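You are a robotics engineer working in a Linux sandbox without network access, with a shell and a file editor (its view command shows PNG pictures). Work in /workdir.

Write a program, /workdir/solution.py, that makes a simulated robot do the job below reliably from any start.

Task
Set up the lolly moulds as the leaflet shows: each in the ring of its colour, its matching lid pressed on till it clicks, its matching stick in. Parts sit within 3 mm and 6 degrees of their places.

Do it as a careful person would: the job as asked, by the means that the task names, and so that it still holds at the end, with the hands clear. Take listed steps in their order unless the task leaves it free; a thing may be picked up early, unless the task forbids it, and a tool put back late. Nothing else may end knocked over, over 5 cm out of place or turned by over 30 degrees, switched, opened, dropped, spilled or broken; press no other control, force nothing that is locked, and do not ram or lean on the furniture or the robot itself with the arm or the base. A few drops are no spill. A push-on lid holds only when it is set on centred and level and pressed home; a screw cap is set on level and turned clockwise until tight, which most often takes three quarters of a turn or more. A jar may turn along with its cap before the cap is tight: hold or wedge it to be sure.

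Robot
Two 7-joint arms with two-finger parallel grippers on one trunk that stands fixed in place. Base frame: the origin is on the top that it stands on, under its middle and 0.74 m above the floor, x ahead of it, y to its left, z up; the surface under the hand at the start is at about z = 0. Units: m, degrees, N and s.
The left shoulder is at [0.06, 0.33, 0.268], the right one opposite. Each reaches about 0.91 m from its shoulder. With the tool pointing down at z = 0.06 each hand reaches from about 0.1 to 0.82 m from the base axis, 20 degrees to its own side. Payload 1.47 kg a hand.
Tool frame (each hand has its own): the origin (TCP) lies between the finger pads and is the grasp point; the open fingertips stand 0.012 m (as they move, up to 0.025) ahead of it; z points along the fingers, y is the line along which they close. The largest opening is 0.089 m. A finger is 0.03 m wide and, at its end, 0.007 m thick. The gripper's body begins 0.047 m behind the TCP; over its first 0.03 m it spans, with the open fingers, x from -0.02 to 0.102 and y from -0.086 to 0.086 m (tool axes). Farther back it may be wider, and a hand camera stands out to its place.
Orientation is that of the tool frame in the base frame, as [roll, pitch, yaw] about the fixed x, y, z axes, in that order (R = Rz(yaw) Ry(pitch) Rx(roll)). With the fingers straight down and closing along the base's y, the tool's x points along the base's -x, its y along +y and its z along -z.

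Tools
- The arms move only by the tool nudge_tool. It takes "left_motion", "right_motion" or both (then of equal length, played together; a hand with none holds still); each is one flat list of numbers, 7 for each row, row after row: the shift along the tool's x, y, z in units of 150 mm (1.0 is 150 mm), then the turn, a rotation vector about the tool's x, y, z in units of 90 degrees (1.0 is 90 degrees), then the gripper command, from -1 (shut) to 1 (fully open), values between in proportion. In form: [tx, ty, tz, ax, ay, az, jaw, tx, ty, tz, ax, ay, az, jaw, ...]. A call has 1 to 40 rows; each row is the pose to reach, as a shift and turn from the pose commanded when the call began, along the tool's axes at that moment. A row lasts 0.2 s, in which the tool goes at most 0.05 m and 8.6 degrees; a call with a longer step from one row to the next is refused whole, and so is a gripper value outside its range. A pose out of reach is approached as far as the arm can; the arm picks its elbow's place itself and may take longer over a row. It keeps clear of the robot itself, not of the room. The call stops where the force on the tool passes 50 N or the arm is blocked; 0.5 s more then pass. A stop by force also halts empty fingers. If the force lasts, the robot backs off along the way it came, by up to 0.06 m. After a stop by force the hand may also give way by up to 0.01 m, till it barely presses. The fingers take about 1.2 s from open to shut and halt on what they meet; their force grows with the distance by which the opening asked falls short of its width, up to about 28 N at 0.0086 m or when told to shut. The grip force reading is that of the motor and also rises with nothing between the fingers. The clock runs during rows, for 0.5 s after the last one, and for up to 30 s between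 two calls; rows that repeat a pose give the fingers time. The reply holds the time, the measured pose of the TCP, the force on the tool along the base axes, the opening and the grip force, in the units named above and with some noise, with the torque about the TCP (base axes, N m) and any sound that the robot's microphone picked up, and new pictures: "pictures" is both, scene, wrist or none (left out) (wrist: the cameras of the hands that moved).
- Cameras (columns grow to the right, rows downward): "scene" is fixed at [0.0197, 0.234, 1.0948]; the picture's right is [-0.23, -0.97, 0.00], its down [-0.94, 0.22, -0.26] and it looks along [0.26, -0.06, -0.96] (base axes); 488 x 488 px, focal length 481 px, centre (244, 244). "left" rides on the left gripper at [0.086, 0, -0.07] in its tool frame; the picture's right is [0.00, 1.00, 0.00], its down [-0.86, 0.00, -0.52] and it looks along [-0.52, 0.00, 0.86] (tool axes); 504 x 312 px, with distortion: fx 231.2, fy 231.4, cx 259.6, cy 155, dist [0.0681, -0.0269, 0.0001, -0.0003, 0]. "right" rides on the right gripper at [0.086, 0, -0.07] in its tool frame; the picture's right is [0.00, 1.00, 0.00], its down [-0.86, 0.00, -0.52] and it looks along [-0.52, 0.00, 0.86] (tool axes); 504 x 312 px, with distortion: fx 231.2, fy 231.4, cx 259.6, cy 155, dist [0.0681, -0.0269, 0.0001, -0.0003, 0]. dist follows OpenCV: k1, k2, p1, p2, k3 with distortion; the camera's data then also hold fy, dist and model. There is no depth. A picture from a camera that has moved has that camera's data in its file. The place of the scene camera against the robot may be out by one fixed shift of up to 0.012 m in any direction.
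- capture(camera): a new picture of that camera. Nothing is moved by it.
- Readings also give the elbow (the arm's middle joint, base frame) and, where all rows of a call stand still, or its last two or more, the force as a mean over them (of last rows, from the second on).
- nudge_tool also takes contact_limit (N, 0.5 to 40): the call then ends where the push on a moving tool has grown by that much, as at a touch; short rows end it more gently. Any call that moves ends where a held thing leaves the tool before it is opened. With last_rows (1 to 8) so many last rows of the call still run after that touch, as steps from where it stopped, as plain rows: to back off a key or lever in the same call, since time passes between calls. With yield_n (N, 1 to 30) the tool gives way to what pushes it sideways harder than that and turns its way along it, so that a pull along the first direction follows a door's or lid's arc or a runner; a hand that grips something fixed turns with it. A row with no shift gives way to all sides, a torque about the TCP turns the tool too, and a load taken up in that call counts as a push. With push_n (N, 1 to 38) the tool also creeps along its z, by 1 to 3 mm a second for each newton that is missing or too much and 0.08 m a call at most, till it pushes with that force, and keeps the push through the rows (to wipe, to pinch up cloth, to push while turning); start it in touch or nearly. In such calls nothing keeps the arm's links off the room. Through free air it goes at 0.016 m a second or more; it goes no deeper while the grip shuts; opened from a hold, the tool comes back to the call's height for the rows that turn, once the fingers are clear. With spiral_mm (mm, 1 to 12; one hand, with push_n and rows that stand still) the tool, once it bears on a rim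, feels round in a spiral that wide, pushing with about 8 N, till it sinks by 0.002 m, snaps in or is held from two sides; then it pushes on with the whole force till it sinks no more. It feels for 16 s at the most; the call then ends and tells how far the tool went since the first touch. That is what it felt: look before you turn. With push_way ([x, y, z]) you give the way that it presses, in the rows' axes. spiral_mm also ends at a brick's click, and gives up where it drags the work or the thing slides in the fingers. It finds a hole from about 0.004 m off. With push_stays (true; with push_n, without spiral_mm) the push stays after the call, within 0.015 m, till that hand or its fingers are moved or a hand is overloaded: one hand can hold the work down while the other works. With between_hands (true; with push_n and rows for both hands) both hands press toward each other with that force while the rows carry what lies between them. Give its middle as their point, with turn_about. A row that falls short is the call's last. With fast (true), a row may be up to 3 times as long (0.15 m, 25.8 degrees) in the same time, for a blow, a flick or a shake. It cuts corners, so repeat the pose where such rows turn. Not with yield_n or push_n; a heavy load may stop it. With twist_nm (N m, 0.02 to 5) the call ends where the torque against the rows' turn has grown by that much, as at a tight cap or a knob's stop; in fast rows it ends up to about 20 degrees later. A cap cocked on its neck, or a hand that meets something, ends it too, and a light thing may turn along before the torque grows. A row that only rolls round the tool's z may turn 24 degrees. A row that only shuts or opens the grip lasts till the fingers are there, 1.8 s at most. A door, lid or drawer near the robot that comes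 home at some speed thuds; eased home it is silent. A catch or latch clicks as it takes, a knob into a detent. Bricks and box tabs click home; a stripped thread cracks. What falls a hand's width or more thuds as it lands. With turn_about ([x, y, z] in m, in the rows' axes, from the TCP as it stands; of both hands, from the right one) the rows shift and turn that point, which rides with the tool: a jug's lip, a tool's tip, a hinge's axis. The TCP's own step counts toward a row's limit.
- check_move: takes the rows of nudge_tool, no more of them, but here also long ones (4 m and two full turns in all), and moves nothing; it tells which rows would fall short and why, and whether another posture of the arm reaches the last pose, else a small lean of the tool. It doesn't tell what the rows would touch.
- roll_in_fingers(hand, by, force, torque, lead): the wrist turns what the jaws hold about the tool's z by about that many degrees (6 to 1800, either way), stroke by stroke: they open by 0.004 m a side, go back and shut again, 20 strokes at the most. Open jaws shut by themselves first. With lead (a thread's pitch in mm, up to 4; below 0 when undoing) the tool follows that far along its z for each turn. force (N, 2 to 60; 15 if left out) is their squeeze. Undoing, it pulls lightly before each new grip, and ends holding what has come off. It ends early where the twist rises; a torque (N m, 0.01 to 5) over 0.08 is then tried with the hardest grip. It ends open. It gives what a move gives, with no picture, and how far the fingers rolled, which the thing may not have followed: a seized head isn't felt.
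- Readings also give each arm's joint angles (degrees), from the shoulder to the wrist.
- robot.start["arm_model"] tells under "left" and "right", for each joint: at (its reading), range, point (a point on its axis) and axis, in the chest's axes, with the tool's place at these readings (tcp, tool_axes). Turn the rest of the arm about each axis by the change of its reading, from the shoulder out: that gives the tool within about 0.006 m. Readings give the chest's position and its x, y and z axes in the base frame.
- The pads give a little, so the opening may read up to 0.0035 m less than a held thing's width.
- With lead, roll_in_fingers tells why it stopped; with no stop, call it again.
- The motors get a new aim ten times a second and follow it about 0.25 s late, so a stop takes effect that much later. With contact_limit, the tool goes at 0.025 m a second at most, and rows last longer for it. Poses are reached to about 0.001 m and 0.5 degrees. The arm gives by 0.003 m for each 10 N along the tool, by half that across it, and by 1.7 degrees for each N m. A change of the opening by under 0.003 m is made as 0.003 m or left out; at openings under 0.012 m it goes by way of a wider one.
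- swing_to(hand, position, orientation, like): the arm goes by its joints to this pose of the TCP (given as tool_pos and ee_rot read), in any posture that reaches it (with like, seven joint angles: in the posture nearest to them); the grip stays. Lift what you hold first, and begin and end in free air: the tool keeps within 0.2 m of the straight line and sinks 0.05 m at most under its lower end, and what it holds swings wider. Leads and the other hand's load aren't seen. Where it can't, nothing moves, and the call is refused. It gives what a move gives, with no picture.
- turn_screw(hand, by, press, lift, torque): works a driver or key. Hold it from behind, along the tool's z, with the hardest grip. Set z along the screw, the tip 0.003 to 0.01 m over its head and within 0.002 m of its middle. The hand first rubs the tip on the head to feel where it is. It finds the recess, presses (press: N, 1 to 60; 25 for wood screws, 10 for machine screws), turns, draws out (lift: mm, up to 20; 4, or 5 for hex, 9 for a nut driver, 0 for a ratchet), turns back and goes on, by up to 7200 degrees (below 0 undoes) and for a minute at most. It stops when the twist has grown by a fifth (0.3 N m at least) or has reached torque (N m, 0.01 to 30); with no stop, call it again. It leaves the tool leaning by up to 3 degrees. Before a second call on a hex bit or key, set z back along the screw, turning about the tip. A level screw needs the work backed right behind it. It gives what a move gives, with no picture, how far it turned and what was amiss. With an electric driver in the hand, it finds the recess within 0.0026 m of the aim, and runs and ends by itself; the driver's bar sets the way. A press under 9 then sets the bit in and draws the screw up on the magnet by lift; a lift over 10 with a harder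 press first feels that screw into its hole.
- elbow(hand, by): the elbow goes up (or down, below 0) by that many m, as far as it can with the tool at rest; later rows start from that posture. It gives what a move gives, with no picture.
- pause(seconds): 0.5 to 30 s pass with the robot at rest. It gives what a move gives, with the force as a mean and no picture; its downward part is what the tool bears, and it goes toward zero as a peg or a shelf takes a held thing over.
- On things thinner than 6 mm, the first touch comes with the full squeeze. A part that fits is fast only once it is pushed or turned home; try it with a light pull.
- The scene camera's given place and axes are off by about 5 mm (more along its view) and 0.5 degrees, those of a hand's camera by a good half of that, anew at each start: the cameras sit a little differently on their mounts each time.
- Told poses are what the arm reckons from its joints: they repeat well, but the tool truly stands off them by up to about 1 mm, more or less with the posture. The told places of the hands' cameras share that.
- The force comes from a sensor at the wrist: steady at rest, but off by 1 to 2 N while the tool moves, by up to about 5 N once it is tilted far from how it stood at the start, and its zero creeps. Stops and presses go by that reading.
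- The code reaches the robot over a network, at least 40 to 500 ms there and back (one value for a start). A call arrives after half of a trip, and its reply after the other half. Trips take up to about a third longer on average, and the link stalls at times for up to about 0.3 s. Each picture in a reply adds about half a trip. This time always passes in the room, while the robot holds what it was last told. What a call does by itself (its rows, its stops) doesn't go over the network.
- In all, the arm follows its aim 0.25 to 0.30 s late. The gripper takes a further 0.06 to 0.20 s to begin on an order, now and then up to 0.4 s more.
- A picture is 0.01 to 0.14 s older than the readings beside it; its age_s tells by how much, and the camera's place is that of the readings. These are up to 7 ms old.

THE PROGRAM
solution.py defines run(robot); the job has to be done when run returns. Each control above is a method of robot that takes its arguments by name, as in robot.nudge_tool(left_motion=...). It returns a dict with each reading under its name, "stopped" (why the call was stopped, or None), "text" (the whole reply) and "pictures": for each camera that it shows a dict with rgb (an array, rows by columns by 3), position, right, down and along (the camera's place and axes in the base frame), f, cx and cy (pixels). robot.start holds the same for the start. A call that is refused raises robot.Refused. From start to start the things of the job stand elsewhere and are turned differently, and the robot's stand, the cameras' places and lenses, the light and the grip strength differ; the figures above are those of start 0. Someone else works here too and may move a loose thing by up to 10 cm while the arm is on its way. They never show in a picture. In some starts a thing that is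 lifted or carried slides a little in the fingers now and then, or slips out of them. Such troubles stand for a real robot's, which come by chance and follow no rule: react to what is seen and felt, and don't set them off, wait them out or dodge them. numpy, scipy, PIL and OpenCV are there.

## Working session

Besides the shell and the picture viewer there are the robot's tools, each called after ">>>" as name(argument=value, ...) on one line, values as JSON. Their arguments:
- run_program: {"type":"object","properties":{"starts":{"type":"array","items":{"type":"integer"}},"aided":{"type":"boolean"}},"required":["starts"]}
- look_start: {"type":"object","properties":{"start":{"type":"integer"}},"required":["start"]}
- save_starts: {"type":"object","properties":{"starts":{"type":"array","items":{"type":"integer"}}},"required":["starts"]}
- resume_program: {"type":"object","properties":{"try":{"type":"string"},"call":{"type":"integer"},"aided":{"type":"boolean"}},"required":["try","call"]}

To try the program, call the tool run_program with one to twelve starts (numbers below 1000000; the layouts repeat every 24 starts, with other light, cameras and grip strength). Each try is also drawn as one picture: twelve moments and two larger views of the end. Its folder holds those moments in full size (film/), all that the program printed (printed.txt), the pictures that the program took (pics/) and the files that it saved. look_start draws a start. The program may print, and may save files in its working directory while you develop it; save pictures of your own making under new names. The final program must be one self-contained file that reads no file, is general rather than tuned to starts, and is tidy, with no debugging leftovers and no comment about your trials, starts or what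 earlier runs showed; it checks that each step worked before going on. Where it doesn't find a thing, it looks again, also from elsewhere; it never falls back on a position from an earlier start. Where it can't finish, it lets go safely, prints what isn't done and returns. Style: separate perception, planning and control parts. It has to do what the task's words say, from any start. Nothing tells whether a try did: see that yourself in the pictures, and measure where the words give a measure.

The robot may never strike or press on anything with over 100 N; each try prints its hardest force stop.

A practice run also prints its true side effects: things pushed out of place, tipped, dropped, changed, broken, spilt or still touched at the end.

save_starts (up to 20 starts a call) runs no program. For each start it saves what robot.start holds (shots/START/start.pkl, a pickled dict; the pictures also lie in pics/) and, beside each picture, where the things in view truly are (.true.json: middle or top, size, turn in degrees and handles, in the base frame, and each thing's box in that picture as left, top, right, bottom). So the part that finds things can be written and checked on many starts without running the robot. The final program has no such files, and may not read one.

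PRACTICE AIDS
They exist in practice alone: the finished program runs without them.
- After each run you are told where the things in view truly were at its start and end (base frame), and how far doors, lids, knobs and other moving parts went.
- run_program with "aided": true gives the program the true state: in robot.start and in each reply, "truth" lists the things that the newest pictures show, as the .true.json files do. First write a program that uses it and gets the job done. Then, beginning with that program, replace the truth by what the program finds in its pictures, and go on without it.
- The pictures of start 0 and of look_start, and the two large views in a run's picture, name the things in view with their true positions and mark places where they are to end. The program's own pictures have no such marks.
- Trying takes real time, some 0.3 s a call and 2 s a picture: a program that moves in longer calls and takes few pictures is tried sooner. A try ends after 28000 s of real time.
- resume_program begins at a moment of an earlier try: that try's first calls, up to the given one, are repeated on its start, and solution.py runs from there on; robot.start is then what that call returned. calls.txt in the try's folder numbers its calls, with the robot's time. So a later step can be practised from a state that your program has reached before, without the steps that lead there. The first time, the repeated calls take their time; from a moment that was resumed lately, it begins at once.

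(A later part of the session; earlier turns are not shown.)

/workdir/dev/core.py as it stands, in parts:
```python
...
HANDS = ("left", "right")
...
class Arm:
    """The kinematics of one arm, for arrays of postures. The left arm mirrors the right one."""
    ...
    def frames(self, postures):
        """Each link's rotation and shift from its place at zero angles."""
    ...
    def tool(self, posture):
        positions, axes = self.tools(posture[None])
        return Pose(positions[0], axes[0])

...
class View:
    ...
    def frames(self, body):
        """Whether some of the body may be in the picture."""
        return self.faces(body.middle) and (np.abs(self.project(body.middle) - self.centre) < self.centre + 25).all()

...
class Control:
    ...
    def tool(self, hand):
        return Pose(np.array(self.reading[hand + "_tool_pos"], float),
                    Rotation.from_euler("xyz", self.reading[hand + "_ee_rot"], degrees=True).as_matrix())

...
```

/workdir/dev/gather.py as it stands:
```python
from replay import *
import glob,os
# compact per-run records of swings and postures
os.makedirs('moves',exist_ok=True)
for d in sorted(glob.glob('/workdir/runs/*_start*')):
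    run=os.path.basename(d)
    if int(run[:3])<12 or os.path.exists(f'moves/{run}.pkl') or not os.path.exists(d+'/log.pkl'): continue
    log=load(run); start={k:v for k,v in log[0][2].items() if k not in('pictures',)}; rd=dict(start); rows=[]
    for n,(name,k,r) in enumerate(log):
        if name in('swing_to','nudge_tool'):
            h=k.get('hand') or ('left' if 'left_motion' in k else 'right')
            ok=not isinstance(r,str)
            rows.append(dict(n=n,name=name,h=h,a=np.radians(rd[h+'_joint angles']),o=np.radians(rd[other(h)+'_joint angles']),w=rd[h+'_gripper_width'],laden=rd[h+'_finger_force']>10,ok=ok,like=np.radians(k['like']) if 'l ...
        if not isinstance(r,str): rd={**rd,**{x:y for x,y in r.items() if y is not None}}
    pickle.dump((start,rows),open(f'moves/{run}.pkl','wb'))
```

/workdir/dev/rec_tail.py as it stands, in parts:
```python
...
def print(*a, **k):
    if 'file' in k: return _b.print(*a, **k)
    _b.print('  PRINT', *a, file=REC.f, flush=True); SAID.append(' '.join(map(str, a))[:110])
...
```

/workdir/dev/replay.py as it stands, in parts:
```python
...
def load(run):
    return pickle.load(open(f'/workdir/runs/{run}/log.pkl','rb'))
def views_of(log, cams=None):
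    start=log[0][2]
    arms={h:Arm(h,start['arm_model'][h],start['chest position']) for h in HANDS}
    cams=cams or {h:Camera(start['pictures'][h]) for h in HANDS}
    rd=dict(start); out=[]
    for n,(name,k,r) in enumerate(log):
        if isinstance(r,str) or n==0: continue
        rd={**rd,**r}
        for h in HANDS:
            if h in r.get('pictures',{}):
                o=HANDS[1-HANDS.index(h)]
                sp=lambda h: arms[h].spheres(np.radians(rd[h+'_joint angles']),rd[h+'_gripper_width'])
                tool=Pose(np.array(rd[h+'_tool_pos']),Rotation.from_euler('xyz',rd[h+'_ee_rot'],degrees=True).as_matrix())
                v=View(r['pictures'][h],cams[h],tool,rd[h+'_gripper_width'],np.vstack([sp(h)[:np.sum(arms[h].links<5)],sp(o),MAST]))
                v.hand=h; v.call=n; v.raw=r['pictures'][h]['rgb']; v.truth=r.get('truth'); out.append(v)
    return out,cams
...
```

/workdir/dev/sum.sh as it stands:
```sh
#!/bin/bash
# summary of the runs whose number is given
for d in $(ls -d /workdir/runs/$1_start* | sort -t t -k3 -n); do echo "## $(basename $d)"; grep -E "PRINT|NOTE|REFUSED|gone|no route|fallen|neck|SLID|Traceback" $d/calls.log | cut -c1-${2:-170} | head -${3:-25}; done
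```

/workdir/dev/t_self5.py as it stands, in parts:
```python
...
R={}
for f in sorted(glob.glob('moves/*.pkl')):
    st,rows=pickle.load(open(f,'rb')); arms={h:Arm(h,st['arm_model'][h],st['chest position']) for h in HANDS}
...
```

>>> run_program(starts=[3,4,5,6,9,10,11,12,13,16,21,23], aided=true)

```text
start 3: the program ran to its end; ended at 539 s after 335 calls; force stops 0; side effects: none; picture: runs/017_start3/film.png
truly, at the start (base frame, m): lolly stand middle [0.26, 0.09, 0.021], turned -90.0 degrees; red lolly mould middle [0.447, 0.125, 0.038], turned 123.0 degrees; red lolly stick middle [0.387, -0.125, 0.064], turned -87.0 degrees; orange lolly mould middle [0.255, 0.411, 0.038], turned -121.0 degrees; orange lolly stick middle [0.381, -0.012, 0.064], turned -87.0 degrees; yellow lolly mould middle [0.146, 0.232, 0.038], turned 101.0 degrees; yellow lolly stick middle [0.389, -0.163, 0.064], turned -87.0 degrees; green lolly mould middle [0.29, 0.267, 0.038], turned 125.0 degrees; green lolly stick middle [0.391, -0.201, 0.064], turned -87.0 degrees; blue lolly mould middle [0.381, 0.332, 0.038], turned 6.0 degrees; blue lolly stick middle [0.383, -0.049, 0.064], turned -87.0 degrees; purple lolly mould middle [0.328, 0.505, 0.038], turned -132.0 degrees; purple lolly stick middle [0.385, -0.087, 0.064], turned -87.0 degrees; red mould lid middle [0.271, -0.147, 0.012], turned -11.0 degrees; orange mould lid middle [0.159, -0.209, 0.012], turned -89.0 degrees; yellow mould lid middle [0.522, 0.027, 0.012], turned 79.0 degrees
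truly, at the end (base frame, m): lolly stand middle [0.26, 0.09, 0.021], turned -90.0 degrees; red lolly mould middle [0.295, 0.159, 0.044], turned 137.0 degrees; red lolly stick middle [0.296, 0.159, 0.079], turned -12.0 degrees; orange lolly mould middle [0.294, 0.09, 0.044], turned -167.0 degrees; orange lolly stick middle [0.295, 0.09, 0.079], turned -73.0 degrees; yellow lolly mould middle [0.294, 0.023, 0.044], turned 98.0 degrees; yellow lolly stick middle [0.294, 0.022, 0.079], turned -28.0 degrees; green lolly mould middle [0.226, 0.158, 0.044], turned 94.0 degrees; green lolly stick middle [0.226, 0.158, 0.079], turned 3.0 degrees; blue lolly mould middle [0.226, 0.09, 0.044], turned -69.0 degrees; blue lolly stick middle [0.227, 0.09, 0.079], turned -12.0 degrees; purple lolly mould middle [0.226, 0.022, 0.044], turned 139.0 degrees; purple lolly stick middle [0.226, 0.021, 0.079], turned -12.0 degrees; red mould lid middle [0.295, 0.159, 0.083], turned -57.0 degrees; orange mould lid middle [0.294, 0.09, 0.083], turned -61.0 degrees; yellow mould lid middle [0.294, 0.023, 0.083], turned -13.0 degrees
1 lines; last: All six moulds are set up.

start 4: the program ran to its end; ended at 582 s after 350 calls; force stops 0; side effects: none; picture: runs/017_start4/film.png
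truly, at the start (base frame, m): lolly stand middle [0.188, -0.104, 0.021], turned -61.0 degrees; red lolly mould middle [0.266, 0.133, 0.038], turned 152.0 degrees; red lolly stick middle [0.47, -0.265, 0.064], turned -93.0 degrees; orange lolly mould middle [0.48, 0.188, 0.038], turned -125.0 degrees; orange lolly stick middle [0.477, -0.151, 0.064], turned -93.0 degrees; yellow lolly mould middle [0.484, 0.065, 0.038], turned 67.0 degrees; yellow lolly stick middle [0.468, -0.303, 0.064], turned -93.0 degrees; green lolly mould middle [0.152, 0.12, 0.038], turned -86.0 degrees; green lolly stick middle [0.466, -0.341, 0.064], turned -93.0 degrees; blue lolly mould middle [0.195, 0.229, 0.038], turned 170.0 degrees; blue lolly stick middle [0.475, -0.189, 0.064], turned -93.0 degrees; purple lolly mould middle [0.401, 0.256, 0.038], turned -92.0 degrees; purple lolly stick middle [0.473, -0.227, 0.064], turned -93.0 degrees; orange mould lid middle [0.249, -0.509, 0.012], turned 22.0 degrees; yellow mould lid middle [0.309, -0.399, 0.012], turned -105.0 degrees; green mould lid middle [0.014, -0.204, 0.012], turned 112.0 degrees
truly, at the end (base frame, m): lolly stand middle [0.188, -0.104, 0.021], turned -61.0 degrees; red lolly mould middle [0.185, -0.028, 0.044], turned -162.0 degrees; red lolly stick middle [0.186, -0.028, 0.079], turned -3.0 degrees; orange lolly mould middle [0.431, -0.125, 0.018], turned 177.0 degrees; orange lolly stick middle [0.477, -0.151, 0.064], turned -93.0 degrees; yellow lolly mould middle [0.252, -0.148, 0.044], turned 51.0 degrees; yellow lolly stick middle [0.252, -0.147, 0.079], turned -18.0 degrees; green lolly mould middle [0.126, -0.061, 0.044], turned -102.0 degrees; green lolly stick middle [0.127, -0.061, 0.079], turned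 27.0 degrees; blue lolly mould middle [0.159, -0.121, 0.044], turned 65.0 degrees; blue lolly stick middle [0.159, -0.121, 0.079], turned -78.0 degrees; purple lolly mould middle [0.191, -0.18, 0.044], turned -122.0 degrees; purple lolly stick middle [0.191, -0.18, 0.079], turned -64.0 degrees; red mould lid middle [0.185, -0.028, 0.083], turned -43.0 degrees; orange mould lid middle [0.249, -0.509, 0.012], turned 22.0 degrees; yellow mould lid middle [0.252, -0.148, 0.083], turned -45.0 degrees
7 lines; last: Not done: orange mould, orange lid, orange stick

start 5: the program ran to its end; ended at 853 s after 541 calls; force stops 0; side effects: none; picture: runs/017_start5/film.png
truly, at the start (base frame, m): lolly stand middle [0.209, 0.167, 0.021], turned -15.0 degrees; red lolly mould middle [0.368, 0.322, 0.038], turned -137.0 degrees; red lolly stick middle [0.395, -0.069, 0.064], turned -90.0 degrees; orange lolly mould middle [0.175, 0.419, 0.038], turned -76.0 degrees; orange lolly stick middle [0.395, 0.045, 0.064], turned -90.0 degrees; yellow lolly mould middle [0.343, 0.564, 0.038], turned 36.0 degrees; yellow lolly stick middle [0.395, -0.107, 0.064], turned -90.0 degrees; green lolly mould middle [0.255, 0.306, 0.038], turned 17.0 degrees; green lolly stick middle [0.395, -0.145, 0.064], turned -90.0 degrees; blue lolly mould middle [0.384, 0.241, 0.038], turned 78.0 degrees; blue lolly stick middle [0.395, 0.007, 0.064], turned -90.0 degrees; purple lolly mould middle [0.092, 0.501, 0.038], turned 42.0 degrees; purple lolly stick middle [0.395, -0.031, 0.064], turned -90.0 degrees; red mould lid middle [0.135, -0.056, 0.012], turned 152.0 degrees; orange mould lid middle [0.323, -0.226, 0.012], turned -150.0 degrees; yellow mould lid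 middle [0.38, 0.123, 0.012], turned 60.0 degrees
truly, at the end (base frame, m): lolly stand middle [0.209, 0.167, 0.021], turned -15.0 degrees; red lolly mould middle [0.153, 0.217, 0.044], turned -152.0 degrees; red lolly stick middle [0.153, 0.216, 0.079], turned -162.0 degrees; orange lolly mould middle [0.218, 0.199, 0.044], turned -150.0 degrees; orange lolly stick middle [0.219, 0.199, 0.079], turned -91.0 degrees; yellow lolly mould middle [0.284, 0.181, 0.044], turned -128.0 degrees; yellow lolly stick middle [0.285, 0.181, 0.079], turned -90.0 degrees; green lolly mould middle [0.135, 0.151, 0.044], turned 112.0 degrees; green lolly stick middle [0.135, 0.15, 0.079], turned -151.0 degrees; blue lolly mould middle [0.2, 0.134, 0.044], turned 65.0 degrees; blue lolly stick middle [0.201, 0.134, 0.079], turned -92.0 degrees; purple lolly mould middle [0.266, 0.116, 0.044], turned 5.0 degrees; purple lolly stick middle [0.266, 0.116, 0.079], turned -105.0 degrees; red mould lid middle [0.153, 0.217, 0.083], turned -148.0 degrees; orange mould lid middle [0.218, 0.199, 0.083], turned -85.0 degrees; yellow mould lid middle [0.284, 0.181, 0.083], turned 2.0 degrees
17 lines; last: All six moulds are set up.

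start 6: the program ran to its end; ended at 586 s after 379 calls; force stops 0; side effects: none; picture: runs/017_start6/film.png
truly, at the start (base frame, m): lolly stand middle [0.2, -0.015, 0.021], turned -23.0 degrees; red lolly mould middle [0.301, 0.185, 0.038], turned -130.0 degrees; red lolly stick middle [0.434, -0.151, 0.064], turned -112.0 degrees; orange lolly mould middle [0.166, 0.228, 0.038], turned -22.0 degrees; orange lolly stick middle [0.476, -0.045, 0.064], turned -112.0 degrees; yellow lolly mould middle [0.476, 0.126, 0.038], turned -2.0 degrees; yellow lolly stick middle [0.42, -0.186, 0.064], turned -112.0 degrees; green lolly mould middle [0.398, 0.059, 0.038], turned 53.0 degrees; green lolly stick middle [0.406, -0.221, 0.064], turned -112.0 degrees; blue lolly mould middle [0.219, 0.324, 0.038], turned 77.0 degrees; blue lolly stick middle [0.462, -0.08, 0.064], turned -112.0 degrees; purple lolly mould middle [0.374, 0.204, 0.038], turned 106.0 degrees; purple lolly stick middle [0.448, -0.115, 0.064], turned -112.0 degrees; red mould lid middle [0.019, -0.163, 0.012], turned 11.0 degrees; orange mould lid middle [0.116, -0.19, 0.012], turned 132.0 degrees; yellow mould lid middle [0.474, 0.053, 0.012], turned -84.0 degrees
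truly, at the end (base frame, m): lolly stand middle [0.201, -0.015, 0.021], turned -23.0 degrees; red lolly mould middle [0.151, 0.042, 0.044], turned -54.0 degrees; red lolly stick middle [0.15, 0.043, 0.079], turned -127.0 degrees; orange lolly mould middle [0.213, 0.016, 0.044], turned -97.0 degrees; orange lolly stick middle [0.213, 0.016, 0.079], turned -83.0 degrees; yellow lolly mould middle [0.277, -0.011, 0.044], turned -17.0 degrees; yellow lolly stick middle [0.278, -0.011, 0.079], turned -82.0 degrees; green lolly mould middle [0.125, -0.019, 0.044], turned 113.0 degrees; green lolly stick middle [0.125, -0.019, 0.079], turned -172.0 degrees; blue lolly mould middle [0.188, -0.046, 0.044], turned -43.0 degrees; blue lolly stick middle [0.188, -0.045, 0.079], turned -111.0 degrees; purple lolly mould middle [0.25, -0.073, 0.044], turned 91.0 degrees; purple lolly stick middle [0.251, -0.073, 0.079], turned -97.0 degrees; red mould lid middle [0.151, 0.042, 0.083], turned -18.0 degrees; orange mould lid middle [0.213, 0.016, 0.083], turned 147.0 degrees; yellow mould lid middle [0.277, -0.011, 0.083], turned -54.0 degrees
2 lines; last: All six moulds are set up.

start 9: the program ran to its end; ended at 592 s after 343 calls; force stops 0; side effects: none; picture: runs/017_start9/film.png
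truly, at the start (base frame, m): lolly stand middle [0.187, -0.111, 0.021], turned -19.0 degrees; red lolly mould middle [0.275, 0.045, 0.038], turned 136.0 degrees; red lolly stick middle [0.306, -0.397, 0.064], turned -91.0 degrees; orange lolly mould middle [0.437, -0.009, 0.038], turned 86.0 degrees; orange lolly stick middle [0.308, -0.283, 0.064], turned -91.0 degrees; yellow lolly mould middle [0.421, 0.137, 0.038], turned -89.0 degrees; yellow lolly stick middle [0.306, -0.435, 0.064], turned -91.0 degrees; green lolly mould middle [0.401, -0.084, 0.038], turned 44.0 degrees; green lolly stick middle [0.305, -0.473, 0.064], turned -91.0 degrees; blue lolly mould middle [0.41, -0.172, 0.038], turned -29.0 degrees; blue lolly stick middle [0.308, -0.321, 0.064], turned -91.0 degrees; purple lolly mould middle [0.353, 0.059, 0.038], turned -159.0 degrees; purple lolly stick middle [0.307, -0.359, 0.064], turned -91.0 degrees; red mould lid middle [0.375, -0.61, 0.012], turned 135.0 degrees; orange mould lid middle [0.07, -0.507, 0.012], turned 51.0 degrees; yellow mould lid middle [0.393, -0.377, 0.012], turned -138.0 degrees
truly, at the end (base frame, m): lolly stand middle [0.187, -0.111, 0.021], turned -19.0 degrees; red lolly mould middle [0.134, -0.056, 0.044], turned 52.0 degrees; red lolly stick middle [0.133, -0.056, 0.079], turned -120.0 degrees; orange lolly mould middle [0.198, -0.08, 0.044], turned 56.0 degrees; orange lolly stick middle [0.197, -0.079, 0.079], turned 43.0 degrees; yellow lolly mould middle [0.262, -0.102, 0.044], turned -130.0 degrees; yellow lolly stick middle [0.262, -0.102, 0.079], turned -16.0 degrees; green lolly mould middle [0.11, -0.121, 0.044], turned -76.0 degrees; green lolly stick middle [0.111, -0.121, 0.079], turned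 -15.0 degrees; blue lolly mould middle [0.175, -0.143, 0.044], turned -13.0 degrees; blue lolly stick middle [0.176, -0.143, 0.079], turned -106.0 degrees; purple lolly mould middle [0.24, -0.166, 0.044], turned -159.0 degrees; purple lolly stick middle [0.24, -0.166, 0.079], turned -31.0 degrees; red mould lid middle [0.134, -0.056, 0.083], turned -104.0 degrees; orange mould lid middle [0.198, -0.08, 0.083], turned 152.0 degrees; yellow mould lid middle [0.262, -0.102, 0.083], turned -63.0 degrees
2 lines; last: All six moulds are set up.

start 10: the program ran to its end; ended at 561 s after 352 calls; force stops 0; side effects: none; picture: runs/017_start10/film.png
truly, at the start (base frame, m): lolly stand middle [0.247, 0.175, 0.021], turned -76.0 degrees; red lolly stick middle [0.395, -0.036, 0.064], turned -94.0 degrees; orange lolly stick middle [0.403, 0.078, 0.064], turned -94.0 degrees; yellow lolly mould middle [0.405, 0.415, 0.038], turned -112.0 degrees; yellow lolly stick middle [0.393, -0.074, 0.064], turned -94.0 degrees; green lolly mould middle [0.38, 0.49, 0.038], turned -89.0 degrees; green lolly stick middle [0.39, -0.112, 0.064], turned -94.0 degrees; blue lolly mould middle [0.214, 0.384, 0.038], turned -124.0 degrees; blue lolly stick middle [0.4, 0.04, 0.064], turned -94.0 degrees; purple lolly mould middle [0.33, 0.338, 0.038], turned -92.0 degrees; purple lolly stick middle [0.398, 0.002, 0.064], turned -94.0 degrees; red mould lid middle [0.205, -0.003, 0.012], turned -172.0 degrees; orange mould lid middle [0.307, -0.131, 0.012], turned -155.0 degrees; yellow mould lid middle [0.399, 0.221, 0.012], turned 151.0 degrees; green mould lid middle [0.189, -0.216, 0.012], turned -110.0 degrees; blue mould lid middle [0.075, -0.078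, 0.012], turned -109.0 degrees
truly, at the end (base frame, m): lolly stand middle [0.247, 0.175, 0.021], turned -76.0 degrees; red lolly mould middle [0.264, 0.249, 0.044], turned 116.0 degrees; red lolly stick middle [0.264, 0.249, 0.079], turned -94.0 degrees; orange lolly mould middle [0.28, 0.182, 0.044], turned 121.0 degrees; orange lolly stick middle [0.28, 0.182, 0.079], turned -79.0 degrees; yellow lolly mould middle [0.297, 0.117, 0.044], turned 145.0 degrees; yellow lolly stick middle [0.297, 0.117, 0.079], turned -78.0 degrees; green lolly mould middle [0.199, 0.232, 0.044], turned -74.0 degrees; green lolly stick middle [0.199, 0.232, 0.079], turned -3.0 degrees; blue lolly mould middle [0.214, 0.166, 0.044], turned -154.0 degrees; blue lolly stick middle [0.214, 0.166, 0.079], turned -64.0 degrees; purple lolly mould middle [0.231, 0.1, 0.044], turned -166.0 degrees; purple lolly stick middle [0.231, 0.1, 0.079], turned -109.0 degrees; red mould lid middle [0.264, 0.249, 0.083], turned -142.0 degrees; orange mould lid middle [0.28, 0.182, 0.083], turned 160.0 degrees; yellow mould lid middle [0.297, 0.117, 0.083], turned 78.0 degrees
1 lines; last: All six moulds are set up.

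start 11: the program ran to its end; ended at 616 s after 348 calls; force stops 0; side effects: none; picture: runs/017_start11/film.png
truly, at the start (base frame, m): lolly stand middle [0.257, -0.091, 0.021], turned -88.0 degrees; red lolly mould middle [0.452, 0.15, 0.038], turned -154.0 degrees; red lolly stick middle [0.382, -0.323, 0.064], turned -90.0 degrees; orange lolly mould middle [0.3, 0.288, 0.038], turned -23.0 degrees; orange lolly stick middle [0.382, -0.209, 0.064], turned -90.0 degrees; yellow lolly mould middle [0.444, 0.037, 0.038], turned -156.0 degrees; yellow lolly stick middle [0.382, -0.361, 0.064], turned -90.0 degrees; green lolly mould middle [0.46, -0.132, 0.038], turned -74.0 degrees; green lolly stick middle [0.382, -0.399, 0.064], turned -90.0 degrees; blue lolly mould middle [0.219, 0.072, 0.038], turned 49.0 degrees; blue lolly stick middle [0.382, -0.247, 0.064], turned -90.0 degrees; purple lolly mould middle [0.096, 0.107, 0.038], turned -44.0 degrees; purple lolly stick middle [0.382, -0.285, 0.064], turned -90.0 degrees; red mould lid middle [0.285, -0.406, 0.012], turned -55.0 degrees; orange mould lid middle [0.43, -0.488, 0.012], turned -37.0 degrees; green mould lid middle [0.131, -0.178, 0.012], turned 67.0 degrees
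truly, at the end (base frame, m): lolly stand middle [0.257, -0.091, 0.021], turned -88.0 degrees; red lolly mould middle [0.289, -0.022, 0.044], turned -63.0 degrees; red lolly stick middle [0.288, -0.021, 0.079], turned -89.0 degrees; orange lolly mould middle [0.291, -0.089, 0.044], turned -58.0 degrees; orange lolly stick middle [0.292, -0.089, 0.079], turned -90.0 degrees; yellow lolly mould middle [0.293, -0.158, 0.044], turned -155.0 degrees; yellow lolly stick middle [0.293, -0.157, 0.079], turned 1.0 degrees; green lolly mould middle [0.221, -0.024, 0.044], turned -15.0 degrees; green lolly stick middle [0.221, -0.024, 0.079], turned 60.0 degrees; blue lolly mould middle [0.222, -0.092, 0.044], turned -72.0 degrees; blue lolly stick middle [0.223, -0.091, 0.079], turned -91.0 degrees; purple lolly mould middle [0.226, -0.161, 0.044], turned -43.0 degrees; purple lolly stick middle [0.226, -0.16, 0.079], turned -60.0 degrees; red mould lid middle [0.289, -0.022, 0.083], turned 65.0 degrees; orange mould lid middle [0.291, -0.089, 0.083], turned -9.0 degrees; yellow mould lid middle [0.293, -0.158, 0.083], turned -38.0 degrees
1 lines; last: All six moulds are set up.

start 12: the program ran to its end; ended at 522 s after 337 calls; force stops 0; side effects: none; picture: runs/017_start12/film.png
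truly, at the start (base frame, m): lolly stand middle [0.26, 0.09, 0.021], turned -90.0 degrees; red lolly mould middle [0.414, 0.384, 0.038], turned -44.0 degrees; red lolly stick middle [0.391, -0.143, 0.064], turned -94.0 degrees; orange lolly mould middle [0.244, 0.518, 0.038], turned 141.0 degrees; orange lolly stick middle [0.399, -0.029, 0.064], turned -94.0 degrees; yellow lolly mould middle [0.443, 0.099, 0.038], turned -1.0 degrees; yellow lolly stick middle [0.388, -0.181, 0.064], turned -94.0 degrees; green lolly mould middle [0.329, 0.295, 0.038], turned -103.0 degrees; green lolly stick middle [0.386, -0.219, 0.064], turned -94.0 degrees; blue lolly mould middle [0.436, 0.225, 0.038], turned -11.0 degrees; blue lolly stick middle [0.396, -0.067, 0.064], turned -94.0 degrees; purple lolly stick middle [0.393, -0.105, 0.064], turned -94.0 degrees; red mould lid middle [0.45, -0.333, 0.012], turned 93.0 degrees; blue mould lid middle [0.198, 0.268, 0.012], turned -178.0 degrees; purple mould lid middle [0.25, -0.109, 0.012], turned 126.0 degrees; stick holder middle [0.392, -0.124, 0.04], turned -94.0 degrees
truly, at the end (base frame, m): lolly stand middle [0.26, 0.09, 0.021], turned -90.0 degrees; red lolly mould middle [0.293, 0.158, 0.044], turned -46.0 degrees; red lolly stick middle [0.294, 0.158, 0.079], turned -3.0 degrees; orange lolly mould middle [0.295, 0.089, 0.044], turned 4.0 degrees; orange lolly stick middle [0.295, 0.089, 0.079], turned -94.0 degrees; yellow lolly mould middle [0.295, 0.021, 0.044], turned -16.0 degrees; yellow lolly stick middle [0.294, 0.022, 0.079], turned -34.0 degrees; green lolly mould middle [0.226, 0.157, 0.044], turned -103.0 degrees; green lolly stick middle [0.226, 0.157, 0.079], turned 12.0 degrees; blue lolly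 mould middle [0.226, 0.09, 0.044], turned 14.0 degrees; blue lolly stick middle [0.227, 0.09, 0.079], turned -95.0 degrees; purple lolly mould middle [0.226, 0.023, 0.044], turned 169.0 degrees; purple lolly stick middle [0.226, 0.023, 0.079], turned -94.0 degrees; red mould lid middle [0.293, 0.158, 0.083], turned 121.0 degrees; orange mould lid middle [0.295, 0.089, 0.083], turned 37.0 degrees; yellow mould lid middle [0.295, 0.021, 0.083], turned 155.0 degrees
1 lines; last: All six moulds are set up.

start 13: the program ran to its end; ended at 560 s after 360 calls; force stops 0; side effects: none; picture: runs/017_start13/film.png
truly, at the start (base frame, m): lolly stand middle [0.251, -0.044, 0.021], turned -89.0 degrees; red lolly mould middle [0.452, 0.194, 0.038], turned 138.0 degrees; red lolly stick middle [0.38, -0.271, 0.064], turned -90.0 degrees; orange lolly mould middle [0.442, 0.293, 0.038], turned 69.0 degrees; orange lolly stick middle [0.379, -0.157, 0.064], turned -90.0 degrees; yellow lolly stick middle [0.38, -0.309, 0.064], turned -90.0 degrees; green lolly mould middle [0.266, 0.433, 0.038], turned 23.0 degrees; green lolly stick middle [0.38, -0.347, 0.064], turned -90.0 degrees; blue lolly mould middle [0.349, 0.164, 0.038], turned 172.0 degrees; blue lolly stick middle [0.379, -0.195, 0.064], turned -90.0 degrees; purple lolly stick middle [0.379, -0.233, 0.064], turned -90.0 degrees; red mould lid middle [0.229, -0.461, 0.012], turned 137.0 degrees; orange mould lid middle [0.082, -0.209, 0.012], turned -111.0 degrees; yellow mould lid middle [0.525, -0.364, 0.012], turned 125.0 degrees; green mould lid middle [0.498, -0.258, 0.012], turned -111.0 degrees; blue mould lid middle [0.412, 0.008, 0.012], turned -144.0 degrees
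truly, at the end (base frame, m): lolly stand middle [0.251, -0.044, 0.021], turned -89.0 degrees; red lolly mould middle [0.284, 0.025, 0.044], turned 124.0 degrees; red lolly stick middle [0.284, 0.025, 0.079], turned -14.0 degrees; orange lolly mould middle [0.286, -0.044, 0.044], turned 23.0 degrees; orange lolly stick middle [0.286, -0.044, 0.079], turned -75.0 degrees; yellow lolly mould middle [0.286, -0.112, 0.044], turned 67.0 degrees; yellow lolly stick middle [0.286, -0.112, 0.079], turned -59.0 degrees; green lolly mould middle [0.216, 0.024, 0.044], turned -67.0 degrees; green lolly stick middle [0.216, 0.024, 0.079], turned -89.0 degrees; blue lolly mould middle [0.218, -0.044, 0.044], turned 170.0 degrees; blue lolly stick middle [0.217, -0.044, 0.079], turned -30.0 degrees; purple lolly mould middle [0.218, -0.112, 0.044], turned 139.0 degrees; purple lolly stick middle [0.218, -0.113, 0.079], turned -15.0 degrees; red mould lid middle [0.284, 0.025, 0.083], turned -161.0 degrees; orange mould lid middle [0.286, -0.044, 0.083], turned -67.0 degrees; yellow mould lid middle [0.286, -0.112, 0.083], turned -159.0 degrees
13 lines; last: All six moulds are set up.

start 16: the program ran to its end; ended at 840 s after 602 calls; force stops 0; side effects: none; picture: runs/017_start16/film.png
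truly, at the start (base frame, m): lolly stand middle [0.265, -0.233, 0.021], turned -90.0 degrees; red lolly mould middle [0.347, 0.196, 0.038], turned -11.0 degrees; red lolly stick middle [0.399, -0.385, 0.064], turned -85.0 degrees; orange lolly mould middle [0.117, 0.013, 0.038], turned -161.0 degrees; orange lolly stick middle [0.389, -0.271, 0.064], turned -85.0 degrees; yellow lolly mould middle [0.383, 0.053, 0.038], turned 174.0 degrees; yellow lolly stick middle [0.403, -0.422, 0.064], turned -85.0 degrees; green lolly mould middle [0.221, -0.052, 0.038], turned -43.0 degrees; green lolly stick middle [0.406, -0.46, 0.064], turned -85.0 degrees; blue lolly mould middle [0.31, 0.014, 0.038], turned -1.0 degrees; blue lolly stick middle [0.392, -0.309, 0.064], turned -85.0 degrees; purple lolly mould middle [0.368, -0.065, 0.038], turned -39.0 degrees; purple lolly stick middle [0.396, -0.347, 0.064], turned -85.0 degrees; orange mould lid middle [0.42, -0.636, 0.012], turned -22.0 degrees; yellow mould lid middle [0.28, -0.458, 0.012], turned -92.0 degrees; green mould lid middle [0.087, -0.231, 0.012], turned -26.0 degrees
truly, at the end (base frame, m): lolly stand middle [0.265, -0.233, 0.021], turned -90.0 degrees; red lolly mould middle [0.299, -0.165, 0.044], turned -43.0 degrees; red lolly stick middle [0.3, -0.165, 0.079], turned -70.0 degrees; orange lolly mould middle [0.299, -0.233, 0.044], turned -118.0 degrees; orange lolly stick middle [0.3, -0.233, 0.079], turned -116.0 degrees; yellow lolly mould middle [0.3, -0.301, 0.044], turned 129.0 degrees; yellow lolly stick middle [0.3, -0.3, 0.079], turned -100.0 degrees; green lolly mould middle [0.231, -0.166, 0.044], turned -43.0 degrees; green lolly stick middle [0.232, -0.166, 0.079], turned 20.0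 degrees; blue lolly mould middle [0.231, -0.234, 0.044], turned -30.0 degrees; blue lolly stick middle [0.392, -0.309, 0.064], turned -85.0 degrees; purple lolly mould middle [0.232, -0.301, 0.044], turned -54.0 degrees; purple lolly stick middle [0.232, -0.301, 0.079], turned -24.0 degrees; red mould lid middle [0.299, -0.165, 0.083], turned 31.0 degrees; orange mould lid middle [0.299, -0.233, 0.083], turned 127.0 degrees; yellow mould lid middle [0.3, -0.301, 0.083], turned -1.0 degrees
71 lines; last: Not done: blue lid, blue stick

start 21: the program ran to its end; ended at 600 s after 378 calls; force stops 0; side effects: none; picture: runs/017_start21/film.png
truly, at the start (base frame, m): lolly stand middle [0.202, 0.092, 0.021], turned 17.0 degrees; red lolly mould middle [0.3, 0.396, 0.038], turned 44.0 degrees; red lolly stick middle [0.396, -0.135, 0.064], turned -92.0 degrees; orange lolly mould middle [0.121, 0.516, 0.038], turned -102.0 degrees; orange lolly stick middle [0.4, -0.021, 0.064], turned -92.0 degrees; yellow lolly mould middle [0.366, 0.248, 0.038], turned 173.0 degrees; yellow lolly stick middle [0.395, -0.173, 0.064], turned -92.0 degrees; green lolly mould middle [0.22, 0.285, 0.038], turned -178.0 degrees; green lolly stick middle [0.394, -0.211, 0.064], turned -92.0 degrees; blue lolly mould middle [0.276, -0.065, 0.038], turned -33.0 degrees; blue lolly stick middle [0.399, -0.059, 0.064], turned -92.0 degrees; purple lolly mould middle [0.376, 0.352, 0.038], turned 140.0 degrees; purple lolly stick middle [0.398, -0.097, 0.064], turned -92.0 degrees; red mould lid middle [0.538, 0.032, 0.012], turned 125.0 degrees; orange mould lid middle [0.244, -0.341, 0.012], turned -75.0 degrees; yellow mould lid middle [0.451, -0.287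, 0.012], turned 63.0 degrees
truly, at the end (base frame, m): lolly stand middle [0.202, 0.092, 0.021], turned 17.0 degrees; red lolly mould middle [0.127, 0.105, 0.044], turned 14.0 degrees; red lolly stick middle [0.127, 0.104, 0.079], turned 176.0 degrees; orange lolly mould middle [0.192, 0.124, 0.044], turned -72.0 degrees; orange lolly stick middle [0.192, 0.123, 0.079], turned -77.0 degrees; yellow lolly mould middle [0.257, 0.144, 0.044], turned 158.0 degrees; yellow lolly stick middle [0.258, 0.144, 0.079], turned -47.0 degrees; green lolly mould middle [0.146, 0.04, 0.044], turned 92.0 degrees; green lolly stick middle [0.146, 0.04, 0.079], turned -177.0 degrees; blue lolly mould middle [0.211, 0.06, 0.044], turned -20.0 degrees; blue lolly stick middle [0.211, 0.061, 0.079], turned -107.0 degrees; purple lolly mould middle [0.277, 0.079, 0.044], turned 64.0 degrees; purple lolly stick middle [0.278, 0.079, 0.079], turned -92.0 degrees; red mould lid middle [0.127, 0.105, 0.083], turned -144.0 degrees; orange mould lid middle [0.192, 0.124, 0.083], turned -75.0 degrees; yellow mould lid middle [0.257, 0.144, 0.083], turned 79.0 degrees
1 lines; last: All six moulds are set up.

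start 23: the program ran to its end; ended at 639 s after 404 calls; force stops 0; side effects: none; picture: runs/017_start23/film.png
truly, at the start (base frame, m): lolly stand middle [0.31, -0.129, 0.021], turned 178.0 degrees; red lolly mould middle [0.271, 0.09, 0.038], turned 15.0 degrees; red lolly stick middle [0.32, -0.381, 0.064], turned -91.0 degrees; orange lolly mould middle [0.029, 0.14, 0.038], turned -121.0 degrees; orange lolly stick middle [0.323, -0.267, 0.064], turned -91.0 degrees; yellow lolly mould middle [0.344, 0.021, 0.038], turned 87.0 degrees; yellow lolly stick middle [0.32, -0.419, 0.064], turned -91.0 degrees; green lolly mould middle [0.093, -0.08, 0.038], turned 79.0 degrees; green lolly stick middle [0.319, -0.457, 0.064], turned -91.0 degrees; blue lolly mould middle [0.124, 0.034, 0.038], turned -102.0 degrees; blue lolly stick middle [0.322, -0.305, 0.064], turned -91.0 degrees; purple lolly mould middle [0.282, 0.278, 0.038], turned 151.0 degrees; purple lolly stick middle [0.321, -0.343, 0.064], turned -91.0 degrees; red mould lid middle [0.081, -0.44, 0.012], turned -59.0 degrees; orange mould lid middle [0.187, -0.434, 0.012], turned -117.0 degrees; yellow mould lid middle [0.405, -0.344, 0.012], turned 79.0 degrees
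truly, at the end (base frame, m): lolly stand middle [0.31, -0.129, 0.021], turned 178.0 degrees; red lolly mould middle [0.377, -0.166, 0.044], turned -45.0 degrees; red lolly stick middle [0.377, -0.166, 0.079], turned -61.0 degrees; orange lolly mould middle [0.309, -0.164, 0.044], turned -30.0 degrees; orange lolly stick middle [0.309, -0.164, 0.079], turned -61.0 degrees; yellow lolly mould middle [0.241, -0.161, 0.044], turned -1.0 degrees; yellow lolly stick middle [0.241, -0.161, 0.079], turned -61.0 degrees; green lolly mould middle [0.379, -0.097, 0.044], turned 107.0 degrees; green lolly stick middle [0.379, -0.097, 0.079], turned -1.0 degrees; blue lolly mould middle [0.311, -0.095, 0.044], turned -68.0 degrees; blue lolly stick middle [0.311, -0.096, 0.079], turned -1.0 degrees; purple lolly mould middle [0.243, -0.094, 0.044], turned 108.0 degrees; purple lolly stick middle [0.244, -0.094, 0.079], turned -1.0 degrees; red mould lid middle [0.377, -0.166, 0.083], turned 107.0 degrees; orange mould lid middle [0.309, -0.164, 0.083], turned -25.0 degrees; yellow mould lid middle [0.241, -0.161, 0.083], turned 111.0 degrees
16 lines; last: All six moulds are set up.
```

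```bash
cd /workdir; dev/sum.sh 017 150 20 | tr -s ' '
```

```text
## 017_start3
 NOTE call 209 335.8 {'left hand out of reach, approached as far as the arm can': 'row 5 (row 5: the arm would meet the other arm; short by 0.022 m 
 PRINT All six moulds are set up.
## 017_start4
 gone ('mould', 'orange') [479. 188. -0.] 0.02
 PRINT orange mould: something has been moved
 NOTE call 90 154.7 stopped (left hand): the held thing left the tool {'heard': 'thud'}
 PRINT orange mould: stopped (left hand): the held thing left the tool; the commanded pose is now the measured one
 fallen ('mould', 'orange') [ 430.7 -125.4 19.1] [-0.1 -0.99 0.05] 87
 fallen ('mould', 'orange') [ 430.2 -124.8 18.4] [-0.12 -0.99 0.07] 86
 PRINT orange mould: out of reach for now
 PRINT orange mould: out of reach for now
 PRINT orange mould: out of reach for now
 NOTE call 146 259.4 {'right hand out of reach, approached as far as the arm can': "row 4 (row 4: the arm would meet the robot's body; short by 0.00
 PRINT green lid: the fingers did not close on it
 PRINT Not done: orange mould, orange lid, orange stick
## 017_start5
68 REFUSED swing_to it found no way there; nothing moved
 PRINT swing failed left [ 16. 10. -5. 46. 1. 123. -1.] [-11. 11. 22. 61. 38. 76. 0.] [ 16. 10. -5. 46. 1. 123. -1.]
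69 REFUSED swing_to it found no way there; nothing moved
 PRINT swing failed left [ 16. 10. -5. 46. 1. 123. -1.] [-12. 10. 22. 65. 43. 77. -20.] [ 16. 10. -5. 46. 1. 123. -1.]
 PRINT swing failed left [ 16. 10. -5. 46. 1. 123. -1.] [-5. 13. 17. 58. 32. 86. 4.] [-126. -34. 86. 54. 87. 111. -8.]
 NOTE call 106 173.5 stopped (left hand): the held thing left the tool {'heard': 'thud'}
 PRINT orange mould: stopped (left hand): the held thing left the tool; the commanded pose is now the measured one
 fallen ('mould', 'orange') [174.2 362.8 18.3] [-0.94 -0.34 0.09] 85
119 REFUSED swing_to it found no way there; nothing moved
 PRINT swing failed left [ 23. -66. -35. 159. -32. 84. -114.] [ 39. -109. -63. 176. -64. 110. -120.] [ 23. -66. -35. 159. -32. 84.
120 REFUSED swing_to it found no way there; nothing moved
 PRINT swing failed left [ 23. -66. -35. 159. -32. 84. -114.] [ 41. -111. -64. 176. -65. 112. -120.] [ 23. -66. -35. 159. -32. 84.
121 REFUSED swing_to it found no way there; nothing moved
 PRINT swing failed left [ 23. -66. -35. 159. -32. 84. -114.] [ 37. -104. -62. 177. -63. 106. -120.] [ 23. -66. -35. 159. -32. 84.
122 REFUSED swing_to it found no way there; nothing moved
 PRINT swing failed left [ 23. -66. -35. 159. -32. 84. -114.] [ 38. -107. -63. 177. -63. 108. -120.] [ 23. -66. -35. 159. -32. 84.
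123 REFUSED swing_to it found no way there; nothing moved
 PRINT swing failed left [ 23. -66. -35. 159. -32. 84. -114.] [ 39. -109. -63. 176. -64. 110. -120.] [ 23. -66. -35. 159. -32. 84.
124 REFUSED swing_to it found no way there; nothing moved
 PRINT swing failed left [ 23. -66. -35. 159. -32. 84. -114.] [ 41. -111. -64. 176. -65. 112. -120.] [ 23. -66. -35. 159. -32. 84.
## 017_start6
 gone ('lid', 'purple') [ 285. -257. 0.] 0.0
 PRINT purple lid: it is not where it was
 PRINT All six moulds are set up.
## 017_start9
 gone ('lid', 'purple') [ 480. -400. -0.] 0.0
 PRINT purple lid: something has been moved
 load ('lid', 'red') [0.4 0.1 4.9] [-0.2 -0. -0. ] 1.0 82 SLID
 PRINT All six moulds are set up.
## 017_start10
 PRINT All six moulds are set up.
## 017_start11
 PRINT All six moulds are set up.
## 017_start12
 PRINT All six moulds are set up.
## 017_start13
 gone ('mould', 'purple') [ 74. 203. -0.] 0.0
 PRINT purple mould: it is not where it was
178 REFUSED swing_to it found no way there; nothing moved
 PRINT swing failed right [ 92. -32. -12. 137. 135. -28. -22.] [116. -42. -19. 158. 166. -63. -27.] [ 92. -32. -12. 137. 135. -28. -22.]
179 REFUSED swing_to it found no way there; nothing moved
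 PRINT swing failed right [ 92. -32. -12. 137. 135. -28. -22.] [131. -47. -26. 159. 159. -66. -14.] [ 92. -32. -12. 137. 135. -28. -22.]
180 REFUSED swing_to it found no way there; nothing moved
 PRINT swing failed right [ 92. -32. -12. 137. 135. -28. -22.] [123. -44. -23. 158. 163. -64. 84.] [ 92. -32. -12. 137. 135. -28. -22.]
182 REFUSED swing_to it found no way there; nothing moved
 PRINT swing failed right [117. -42. -21. 148. 146. -48. -14.] [143. -52. -31. 160. 154. -70. -2.] [117. -42. -21. 148. 146. -48. -14.]
183 REFUSED swing_to it found no way there; nothing moved
 PRINT swing failed right [117. -42. -21. 148. 146. -48. -14.] [116. -42. -19. 158. 166. -63. 93.] [117. -42. -21. 148. 146. -48. -14.]
184 REFUSED swing_to it found no way there; nothing moved
 PRINT swing failed right [117. -42. -21. 148. 146. -48. -14.] [124. -44. -23. 158. 162. -65. 100.] [117. -42. -21. 148. 146. -48. -14.]
 PRINT orange lid: there was no clear way for the arm
186 REFUSED swing_to it found no way there; nothing moved
 PRINT swing failed right [117. -42. -21. 148. 146. -48. -14.] [116. -42. -19. 158. 166. -63. -87.] [117. -42. -21. 148. 146. -48. -14.]
187 REFUSED swing_to it found no way there; nothing moved
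 PRINT swing failed right [117. -42. -21. 148. 146. -48. -14.] [131. -47. -26. 159. 159. -66. -74.] [117. -42. -21. 148. 146. -48. -14.]
188 REFUSED swing_to it found no way there; nothing moved
## 017_start16
188 REFUSED swing_to it found no way there; nothing moved
 PRINT swing failed right [ 5. -48. -23. 159. 138. -43. -28.] [ -3. -42. -21. 157. 164. -63. -27.] [ 5. -48. -23. 159. 138. -43. -28.]
189 REFUSED swing_to it found no way there; nothing moved
 PRINT swing failed right [ 5. -48. -23. 159. 138. -43. -28.] [ 12. -47. -28. 158. 158. -66. -14.] [ 5. -48. -23. 159. 138. -43. -28.]
190 REFUSED swing_to it found no way there; nothing moved
 PRINT swing failed right [ 5. -48. -23. 159. 138. -43. -28.] [ -3. -42. -21. 157. 164. -63. -87.] [ 5. -48. -23. 159. 138. -43. -28.]
 NOTE call 196 307.9 {'right hand out of reach, approached as far as the arm can': "row 5 (row 5: the arm would meet the robot's body; short by 0.00
 PRINT blue lid: the fingers did not close on it
211 REFUSED swing_to it found no way there; nothing moved
 PRINT swing failed right [-14. -48. -16. 159. 124. -26. 99.] [ -3. -42. -21. 157. 164. -63. 93.] [-14. -48. -16. 159. 124. -26. 99.]
212 REFUSED swing_to it found no way there; nothing moved
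 PRINT swing failed right [-14. -48. -16. 159. 124. -26. 99.] [ 11. -47. -28. 158. 158. -67. 106.] [-14. -48. -16. 159. 124. -26. 99.]
 NOTE call 217 334.7 {'right hand out of reach, approached as far as the arm can': "row 4 (row 4: the arm would meet the robot's body; short by 0.00
 PRINT blue lid: the fingers did not close on it
232 REFUSED swing_to it found no way there; nothing moved
 PRINT swing failed right [-12. -48. -16. 160. 121. -27. -71.] [ -5. -41. -20. 157. 165. -63. -59.] [-12. -48. -16. 160. 121. -27. -71.]
233 REFUSED swing_to it found no way there; nothing moved
 PRINT swing failed right [-12. -48. -16. 160. 121. -27. -71.] [ 10. -46. -27. 158. 159. -66. -46.] [-12. -48. -16. 160. 121. -27. -71.]
234 REFUSED swing_to it found no way there; nothing moved
 PRINT swing failed right [-12. -48. -16. 160. 121. -27. -71.] [ 22. -52. -32. 159. 154. -70. -34.] [-12. -48. -16. 160. 121. -27. -71.]
## 017_start21
89 REFUSED swing_to it found no way there; nothing moved
 load ('mould', 'red') [ 1. 0.2 -4.8] [-0.8 -0. 0. ] 1.0 94 SLID
 PRINT All six moulds are set up.
## 017_start23
208 REFUSED swing_to it found no way there; nothing moved
 PRINT swing failed right [-43. -28. 6. 149. 164. -63. -3.] [-47. -43. -18. 159. 166. -64. -24.] [-43. -28. 6. 149. 164. -63. -3.]
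210 REFUSED swing_to it found no way there; nothing moved
 PRINT swing failed right [-38. -24. 2. 141. 170. -66. 50.] [-44. -44. -19. 159. 165. -64. 84.] [-38. -24. 2. 141. 170. -66. 50.]
211 REFUSED swing_to it found no way there; nothing moved
 PRINT swing failed right [-38. -24. 2. 141. 170. -66. 50.] [-36. -46. -23. 159. 162. -66. 90.] [-38. -24. 2. 141. 170. -66. 50.]
212 REFUSED swing_to it found no way there; nothing moved
 PRINT swing failed right [-38. -24. 2. 141. 170. -66. 50.] [-29. -49. -26. 160. 159. -67. 97.] [-38. -24. 2. 141. 170. -66. 50.]
214 REFUSED swing_to it found no way there; nothing moved
 PRINT swing failed right [-46. -35. -6. 135. 171. -82. 7.] [-61. -41. -11. 158. 172. -62. -35.] [-46. -35. -6. 135. 171. -82. 7.]
216 REFUSED swing_to it found no way there; nothing moved
 PRINT swing failed right [-31. -44. -17. 141. 164. -83. 57.] [-17. -54. -30. 161. 154. -71. 108.] [-31. -44. -17. 141. 164. -83. 57.]
 PRINT red lid: there was no clear way for the arm
219 REFUSED swing_to it found no way there; nothing moved
 PRINT swing failed right [-40. -44. -15. 138. 168. -85. -3.] [-47. -43. -18. 159. 166. -64. -24.] [-40. -44. -15. 138. 168. -85. -3.]
220 REFUSED swing_to it found no way there; nothing moved
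 PRINT swing failed right [-40. -44. -15. 138. 168. -85. -3.] [-32. -48. -25. 160. 160. -67. -11.] [-40. -44. -15. 138. 168. -85. -3.]
221 REFUSED swing_to it found no way there; nothing moved
 PRINT swing failed right [-40. -44. -15. 138. 168. -85. -3.] [-19. -53. -29. 161. 155. -70. 1.] [-40. -44. -15. 138. 168. -85. -3.]
222 REFUSED swing_to it found no way there; nothing moved
```

```bash
cd /workdir/dev; python3 gather.py; cat > t_self6.py <<'EOF'
from replay import *
import glob,os
from scipy.spatial.distance import cdist
Q={True:[],False:[]}; N={True:[],False:[]}
for f in sorted(glob.glob('moves/*.pkl')):
    st,rows=pickle.load(open(f,'rb')); arms={h:Arm(h,st['arm_model'][h],st['chest position']) for h in HANDS}
    for r in rows:
        good=r['ok'] and not r['body']
        if not good and (f[6:9]=='013' or 'start21' in f): continue
        q=r['b'] if r['ok'] else r['like']
        if q is None or q[3]<np.radians(135): continue
        if Q[good] and np.abs(np.array(Q[good])-q).max(1).min()<0.03: continue
        Q[good].append(q); N[good].append((f[6:-4].replace('start',''),r['n'],r['name'][0],r['h'][0],round(r['w']*1000)))
Q={k:np.array(v) for k,v in Q.items()}; arm=arms['right']; print({k:len(v) for k,v in Q.items()})
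pickle.dump((Q,N,arm),open('selfdata.pkl','wb'))
def desc(q):
    t=arm.tool(q); p=t.position-arm.shoulder; ax,sh=arm.frames(q[None]); l=p@ax[0,1]
    s=(arm.shoulder-t.position)@t.axes
    return int(np.hypot(*p[:2])*1000),int(t.position[2]*1000),int(np.degrees(np.arctan2(l[1],l[0]))),int(np.degrees(np.arctan2(s[1],s[0])))
rows=[]
for k in Q:
    for q,n in zip(Q[k],N[k]):
        d=desc(q)
        if q[5]<-0.3 and arm.tool(q).axes[2,2]<-.99 and (d[0]<135 or not k): rows.append((d[1]//12,d[0]//3,abs(d[3]),k,d,n))
last=None
for r in sorted(rows):
    if r[:2]!=last: print(); print('z%d r%d'%(r[4][1],r[4][0]),r[5][0],end=': ')
    last=r[:2]; print(('' if r[3] else '!')+'%d/%d/w%d'%(r[4][3],r[4][2],r[5][4]),end=' ')
EOF
python3 t_self6.py
```

```text
{True: 2213, False: 106}

z39 r124 017_13: -125/-26/w34 129/-54/w34 
z39 r128 016_19: 131/-54/w35 
z40 r129 016_16: 132/-55/w34 
z39 r134 017_4: -50/-40/w34 145/-44/w34 
z59 r122 017_13: -124/-26/w34 
z59 r123 013_13: 130/-52/w34 
z49 r127 017_16: !117/-65/w34 !117/-60/w34 117/-62/w34 117/-59/w34 118/-65/w34 !-121/-38/w34 -121/-39/w34 !-122/-50/w34 !-122/-48/w34 !-122/-40/w34 -122/-37/w34 -122/-49/w34 -122/-47/w34 130/-52/w35 132/-52/w34 
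z48 r129 017_16: !117/-63/w34 
z59 r133 017_4: -50/-38/w34 !54/-41/w34 54/-40/w34 144/-42/w34 148/-44/w34 
z80 r127 013_13: 141/-47/w60 
z79 r130 017_3: -49/-44/w60 -139/-36/w60 
z107 r126 017_13: 51/-28/w60 
z116 r125 017_16: !117/-56/w34 
z116 r126 017_16: !117/-50/w34 !-122/-39/w34 140/-46/w60 
z108 r130 017_3: -48/-43/w60 -139/-34/w60 
z184 r108 016_23: !146/-59/w89 !146/-46/w89 !146/-31/w89 
z184 r117 017_23: !51/-74/w31 !51/-62/w31 !51/-49/w31 !51/-34/w31 !51/-20/w31 !-53/-64/w31 !-53/-61/w31 !-53/-52/w31 !-53/-45/w31 !-53/-37/w31 !-53/-29/w31 !129/-45/w31 !129/-41/w31 !129/-37/w31 !129/-33/w31 !129/-28/w31 !-140/-30/w31 !-140/-26/w31 !144/-60/w31 !144/-57/w31 !144/-54/w31 !144/-51/w31 !144/-47/w31 !144/-32/w31 !144/-27/w31 !144/-22/w31 !-155/-51/w31 !-155/-47/w31 !159/-50/w31 !159/-46/w31 !159/-43/w31 !159/-30/w31 
z185 r124 017_13: !-49/-43/w57 !55/-63/w57 !55/-51/w57 !55/-36/w57 !-64/-44/w57 !-64/-36/w57 !-109/-43/w57 !115/-51/w57 !115/-36/w57 !-124/-36/w57 -124/-26/w57 131/-50/w57 !-178/-49/w16 
z185 r127 017_16: !-47/-46/w34 !-47/-34/w34 !57/-68/w31 !57/-63/w31 !57/-57/w34 !57/-53/w31 !57/-39/w31 !-62/-68/w34 !-62/-60/w34 !-62/-57/w34 !-62/-54/w34 !-62/-39/w34 !-62/-35/w31 !87/-76/w34 !87/-64/w34 !87/-52/w34 !87/-37/w34 !-92/-41/w34 !-92/-33/w34 !-92/-28/w34 116/-54/w31 !117/-47/w31 !117/-43/w34 !117/-39/w31 !117/-30/w34 117/-62/w34 117/-60/w34 117/-58/w34 117/-49/w34 -122/-44/w34 -122/-47/w34 -122/-39/w34 -122/-36/w34 129/-46/w31 132/-47/w31 !144/-53/w31 !144/-38/w31 !147/-55/w31 !147/-37/w31 
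z185 r134 017_4: -50/-36/w34 54/-39/w57 144/-39/w57 
z225 r110 016_20: !139/-56/w57 !139/-44/w57 !139/-36/w57 !139/-32/w57 !139/-27/w57 !-145/-66/w57 !-145/-63/w57 !-145/-59/w57 !-145/-55/w57 !154/-66/w57 !154/-55/w57 !154/-47/w57 !154/-35/w57 !154/-31/w57 
z220 r117 016_17: !147/-36/w60 147/-36/w57 
z219 r121 016_22: !151/-39/w60 !151/-36/w60 151/-39/w57 152/-36/w57 
z220 r123 013_13: 130/-49/w17 
z224 r127 017_13: 50/-36/w89 50/-26/w60 140/-46/w89 
z224 r131 017_3: -49/-43/w89 -139/-35/w89 
z285 r126 017_16: -2/-48/w34 
z294 r132 016_19: 19/-32/w31 -19/-46/w31 
z317 r124 017_23: -32/-32/w31 33/-40/w31 
```

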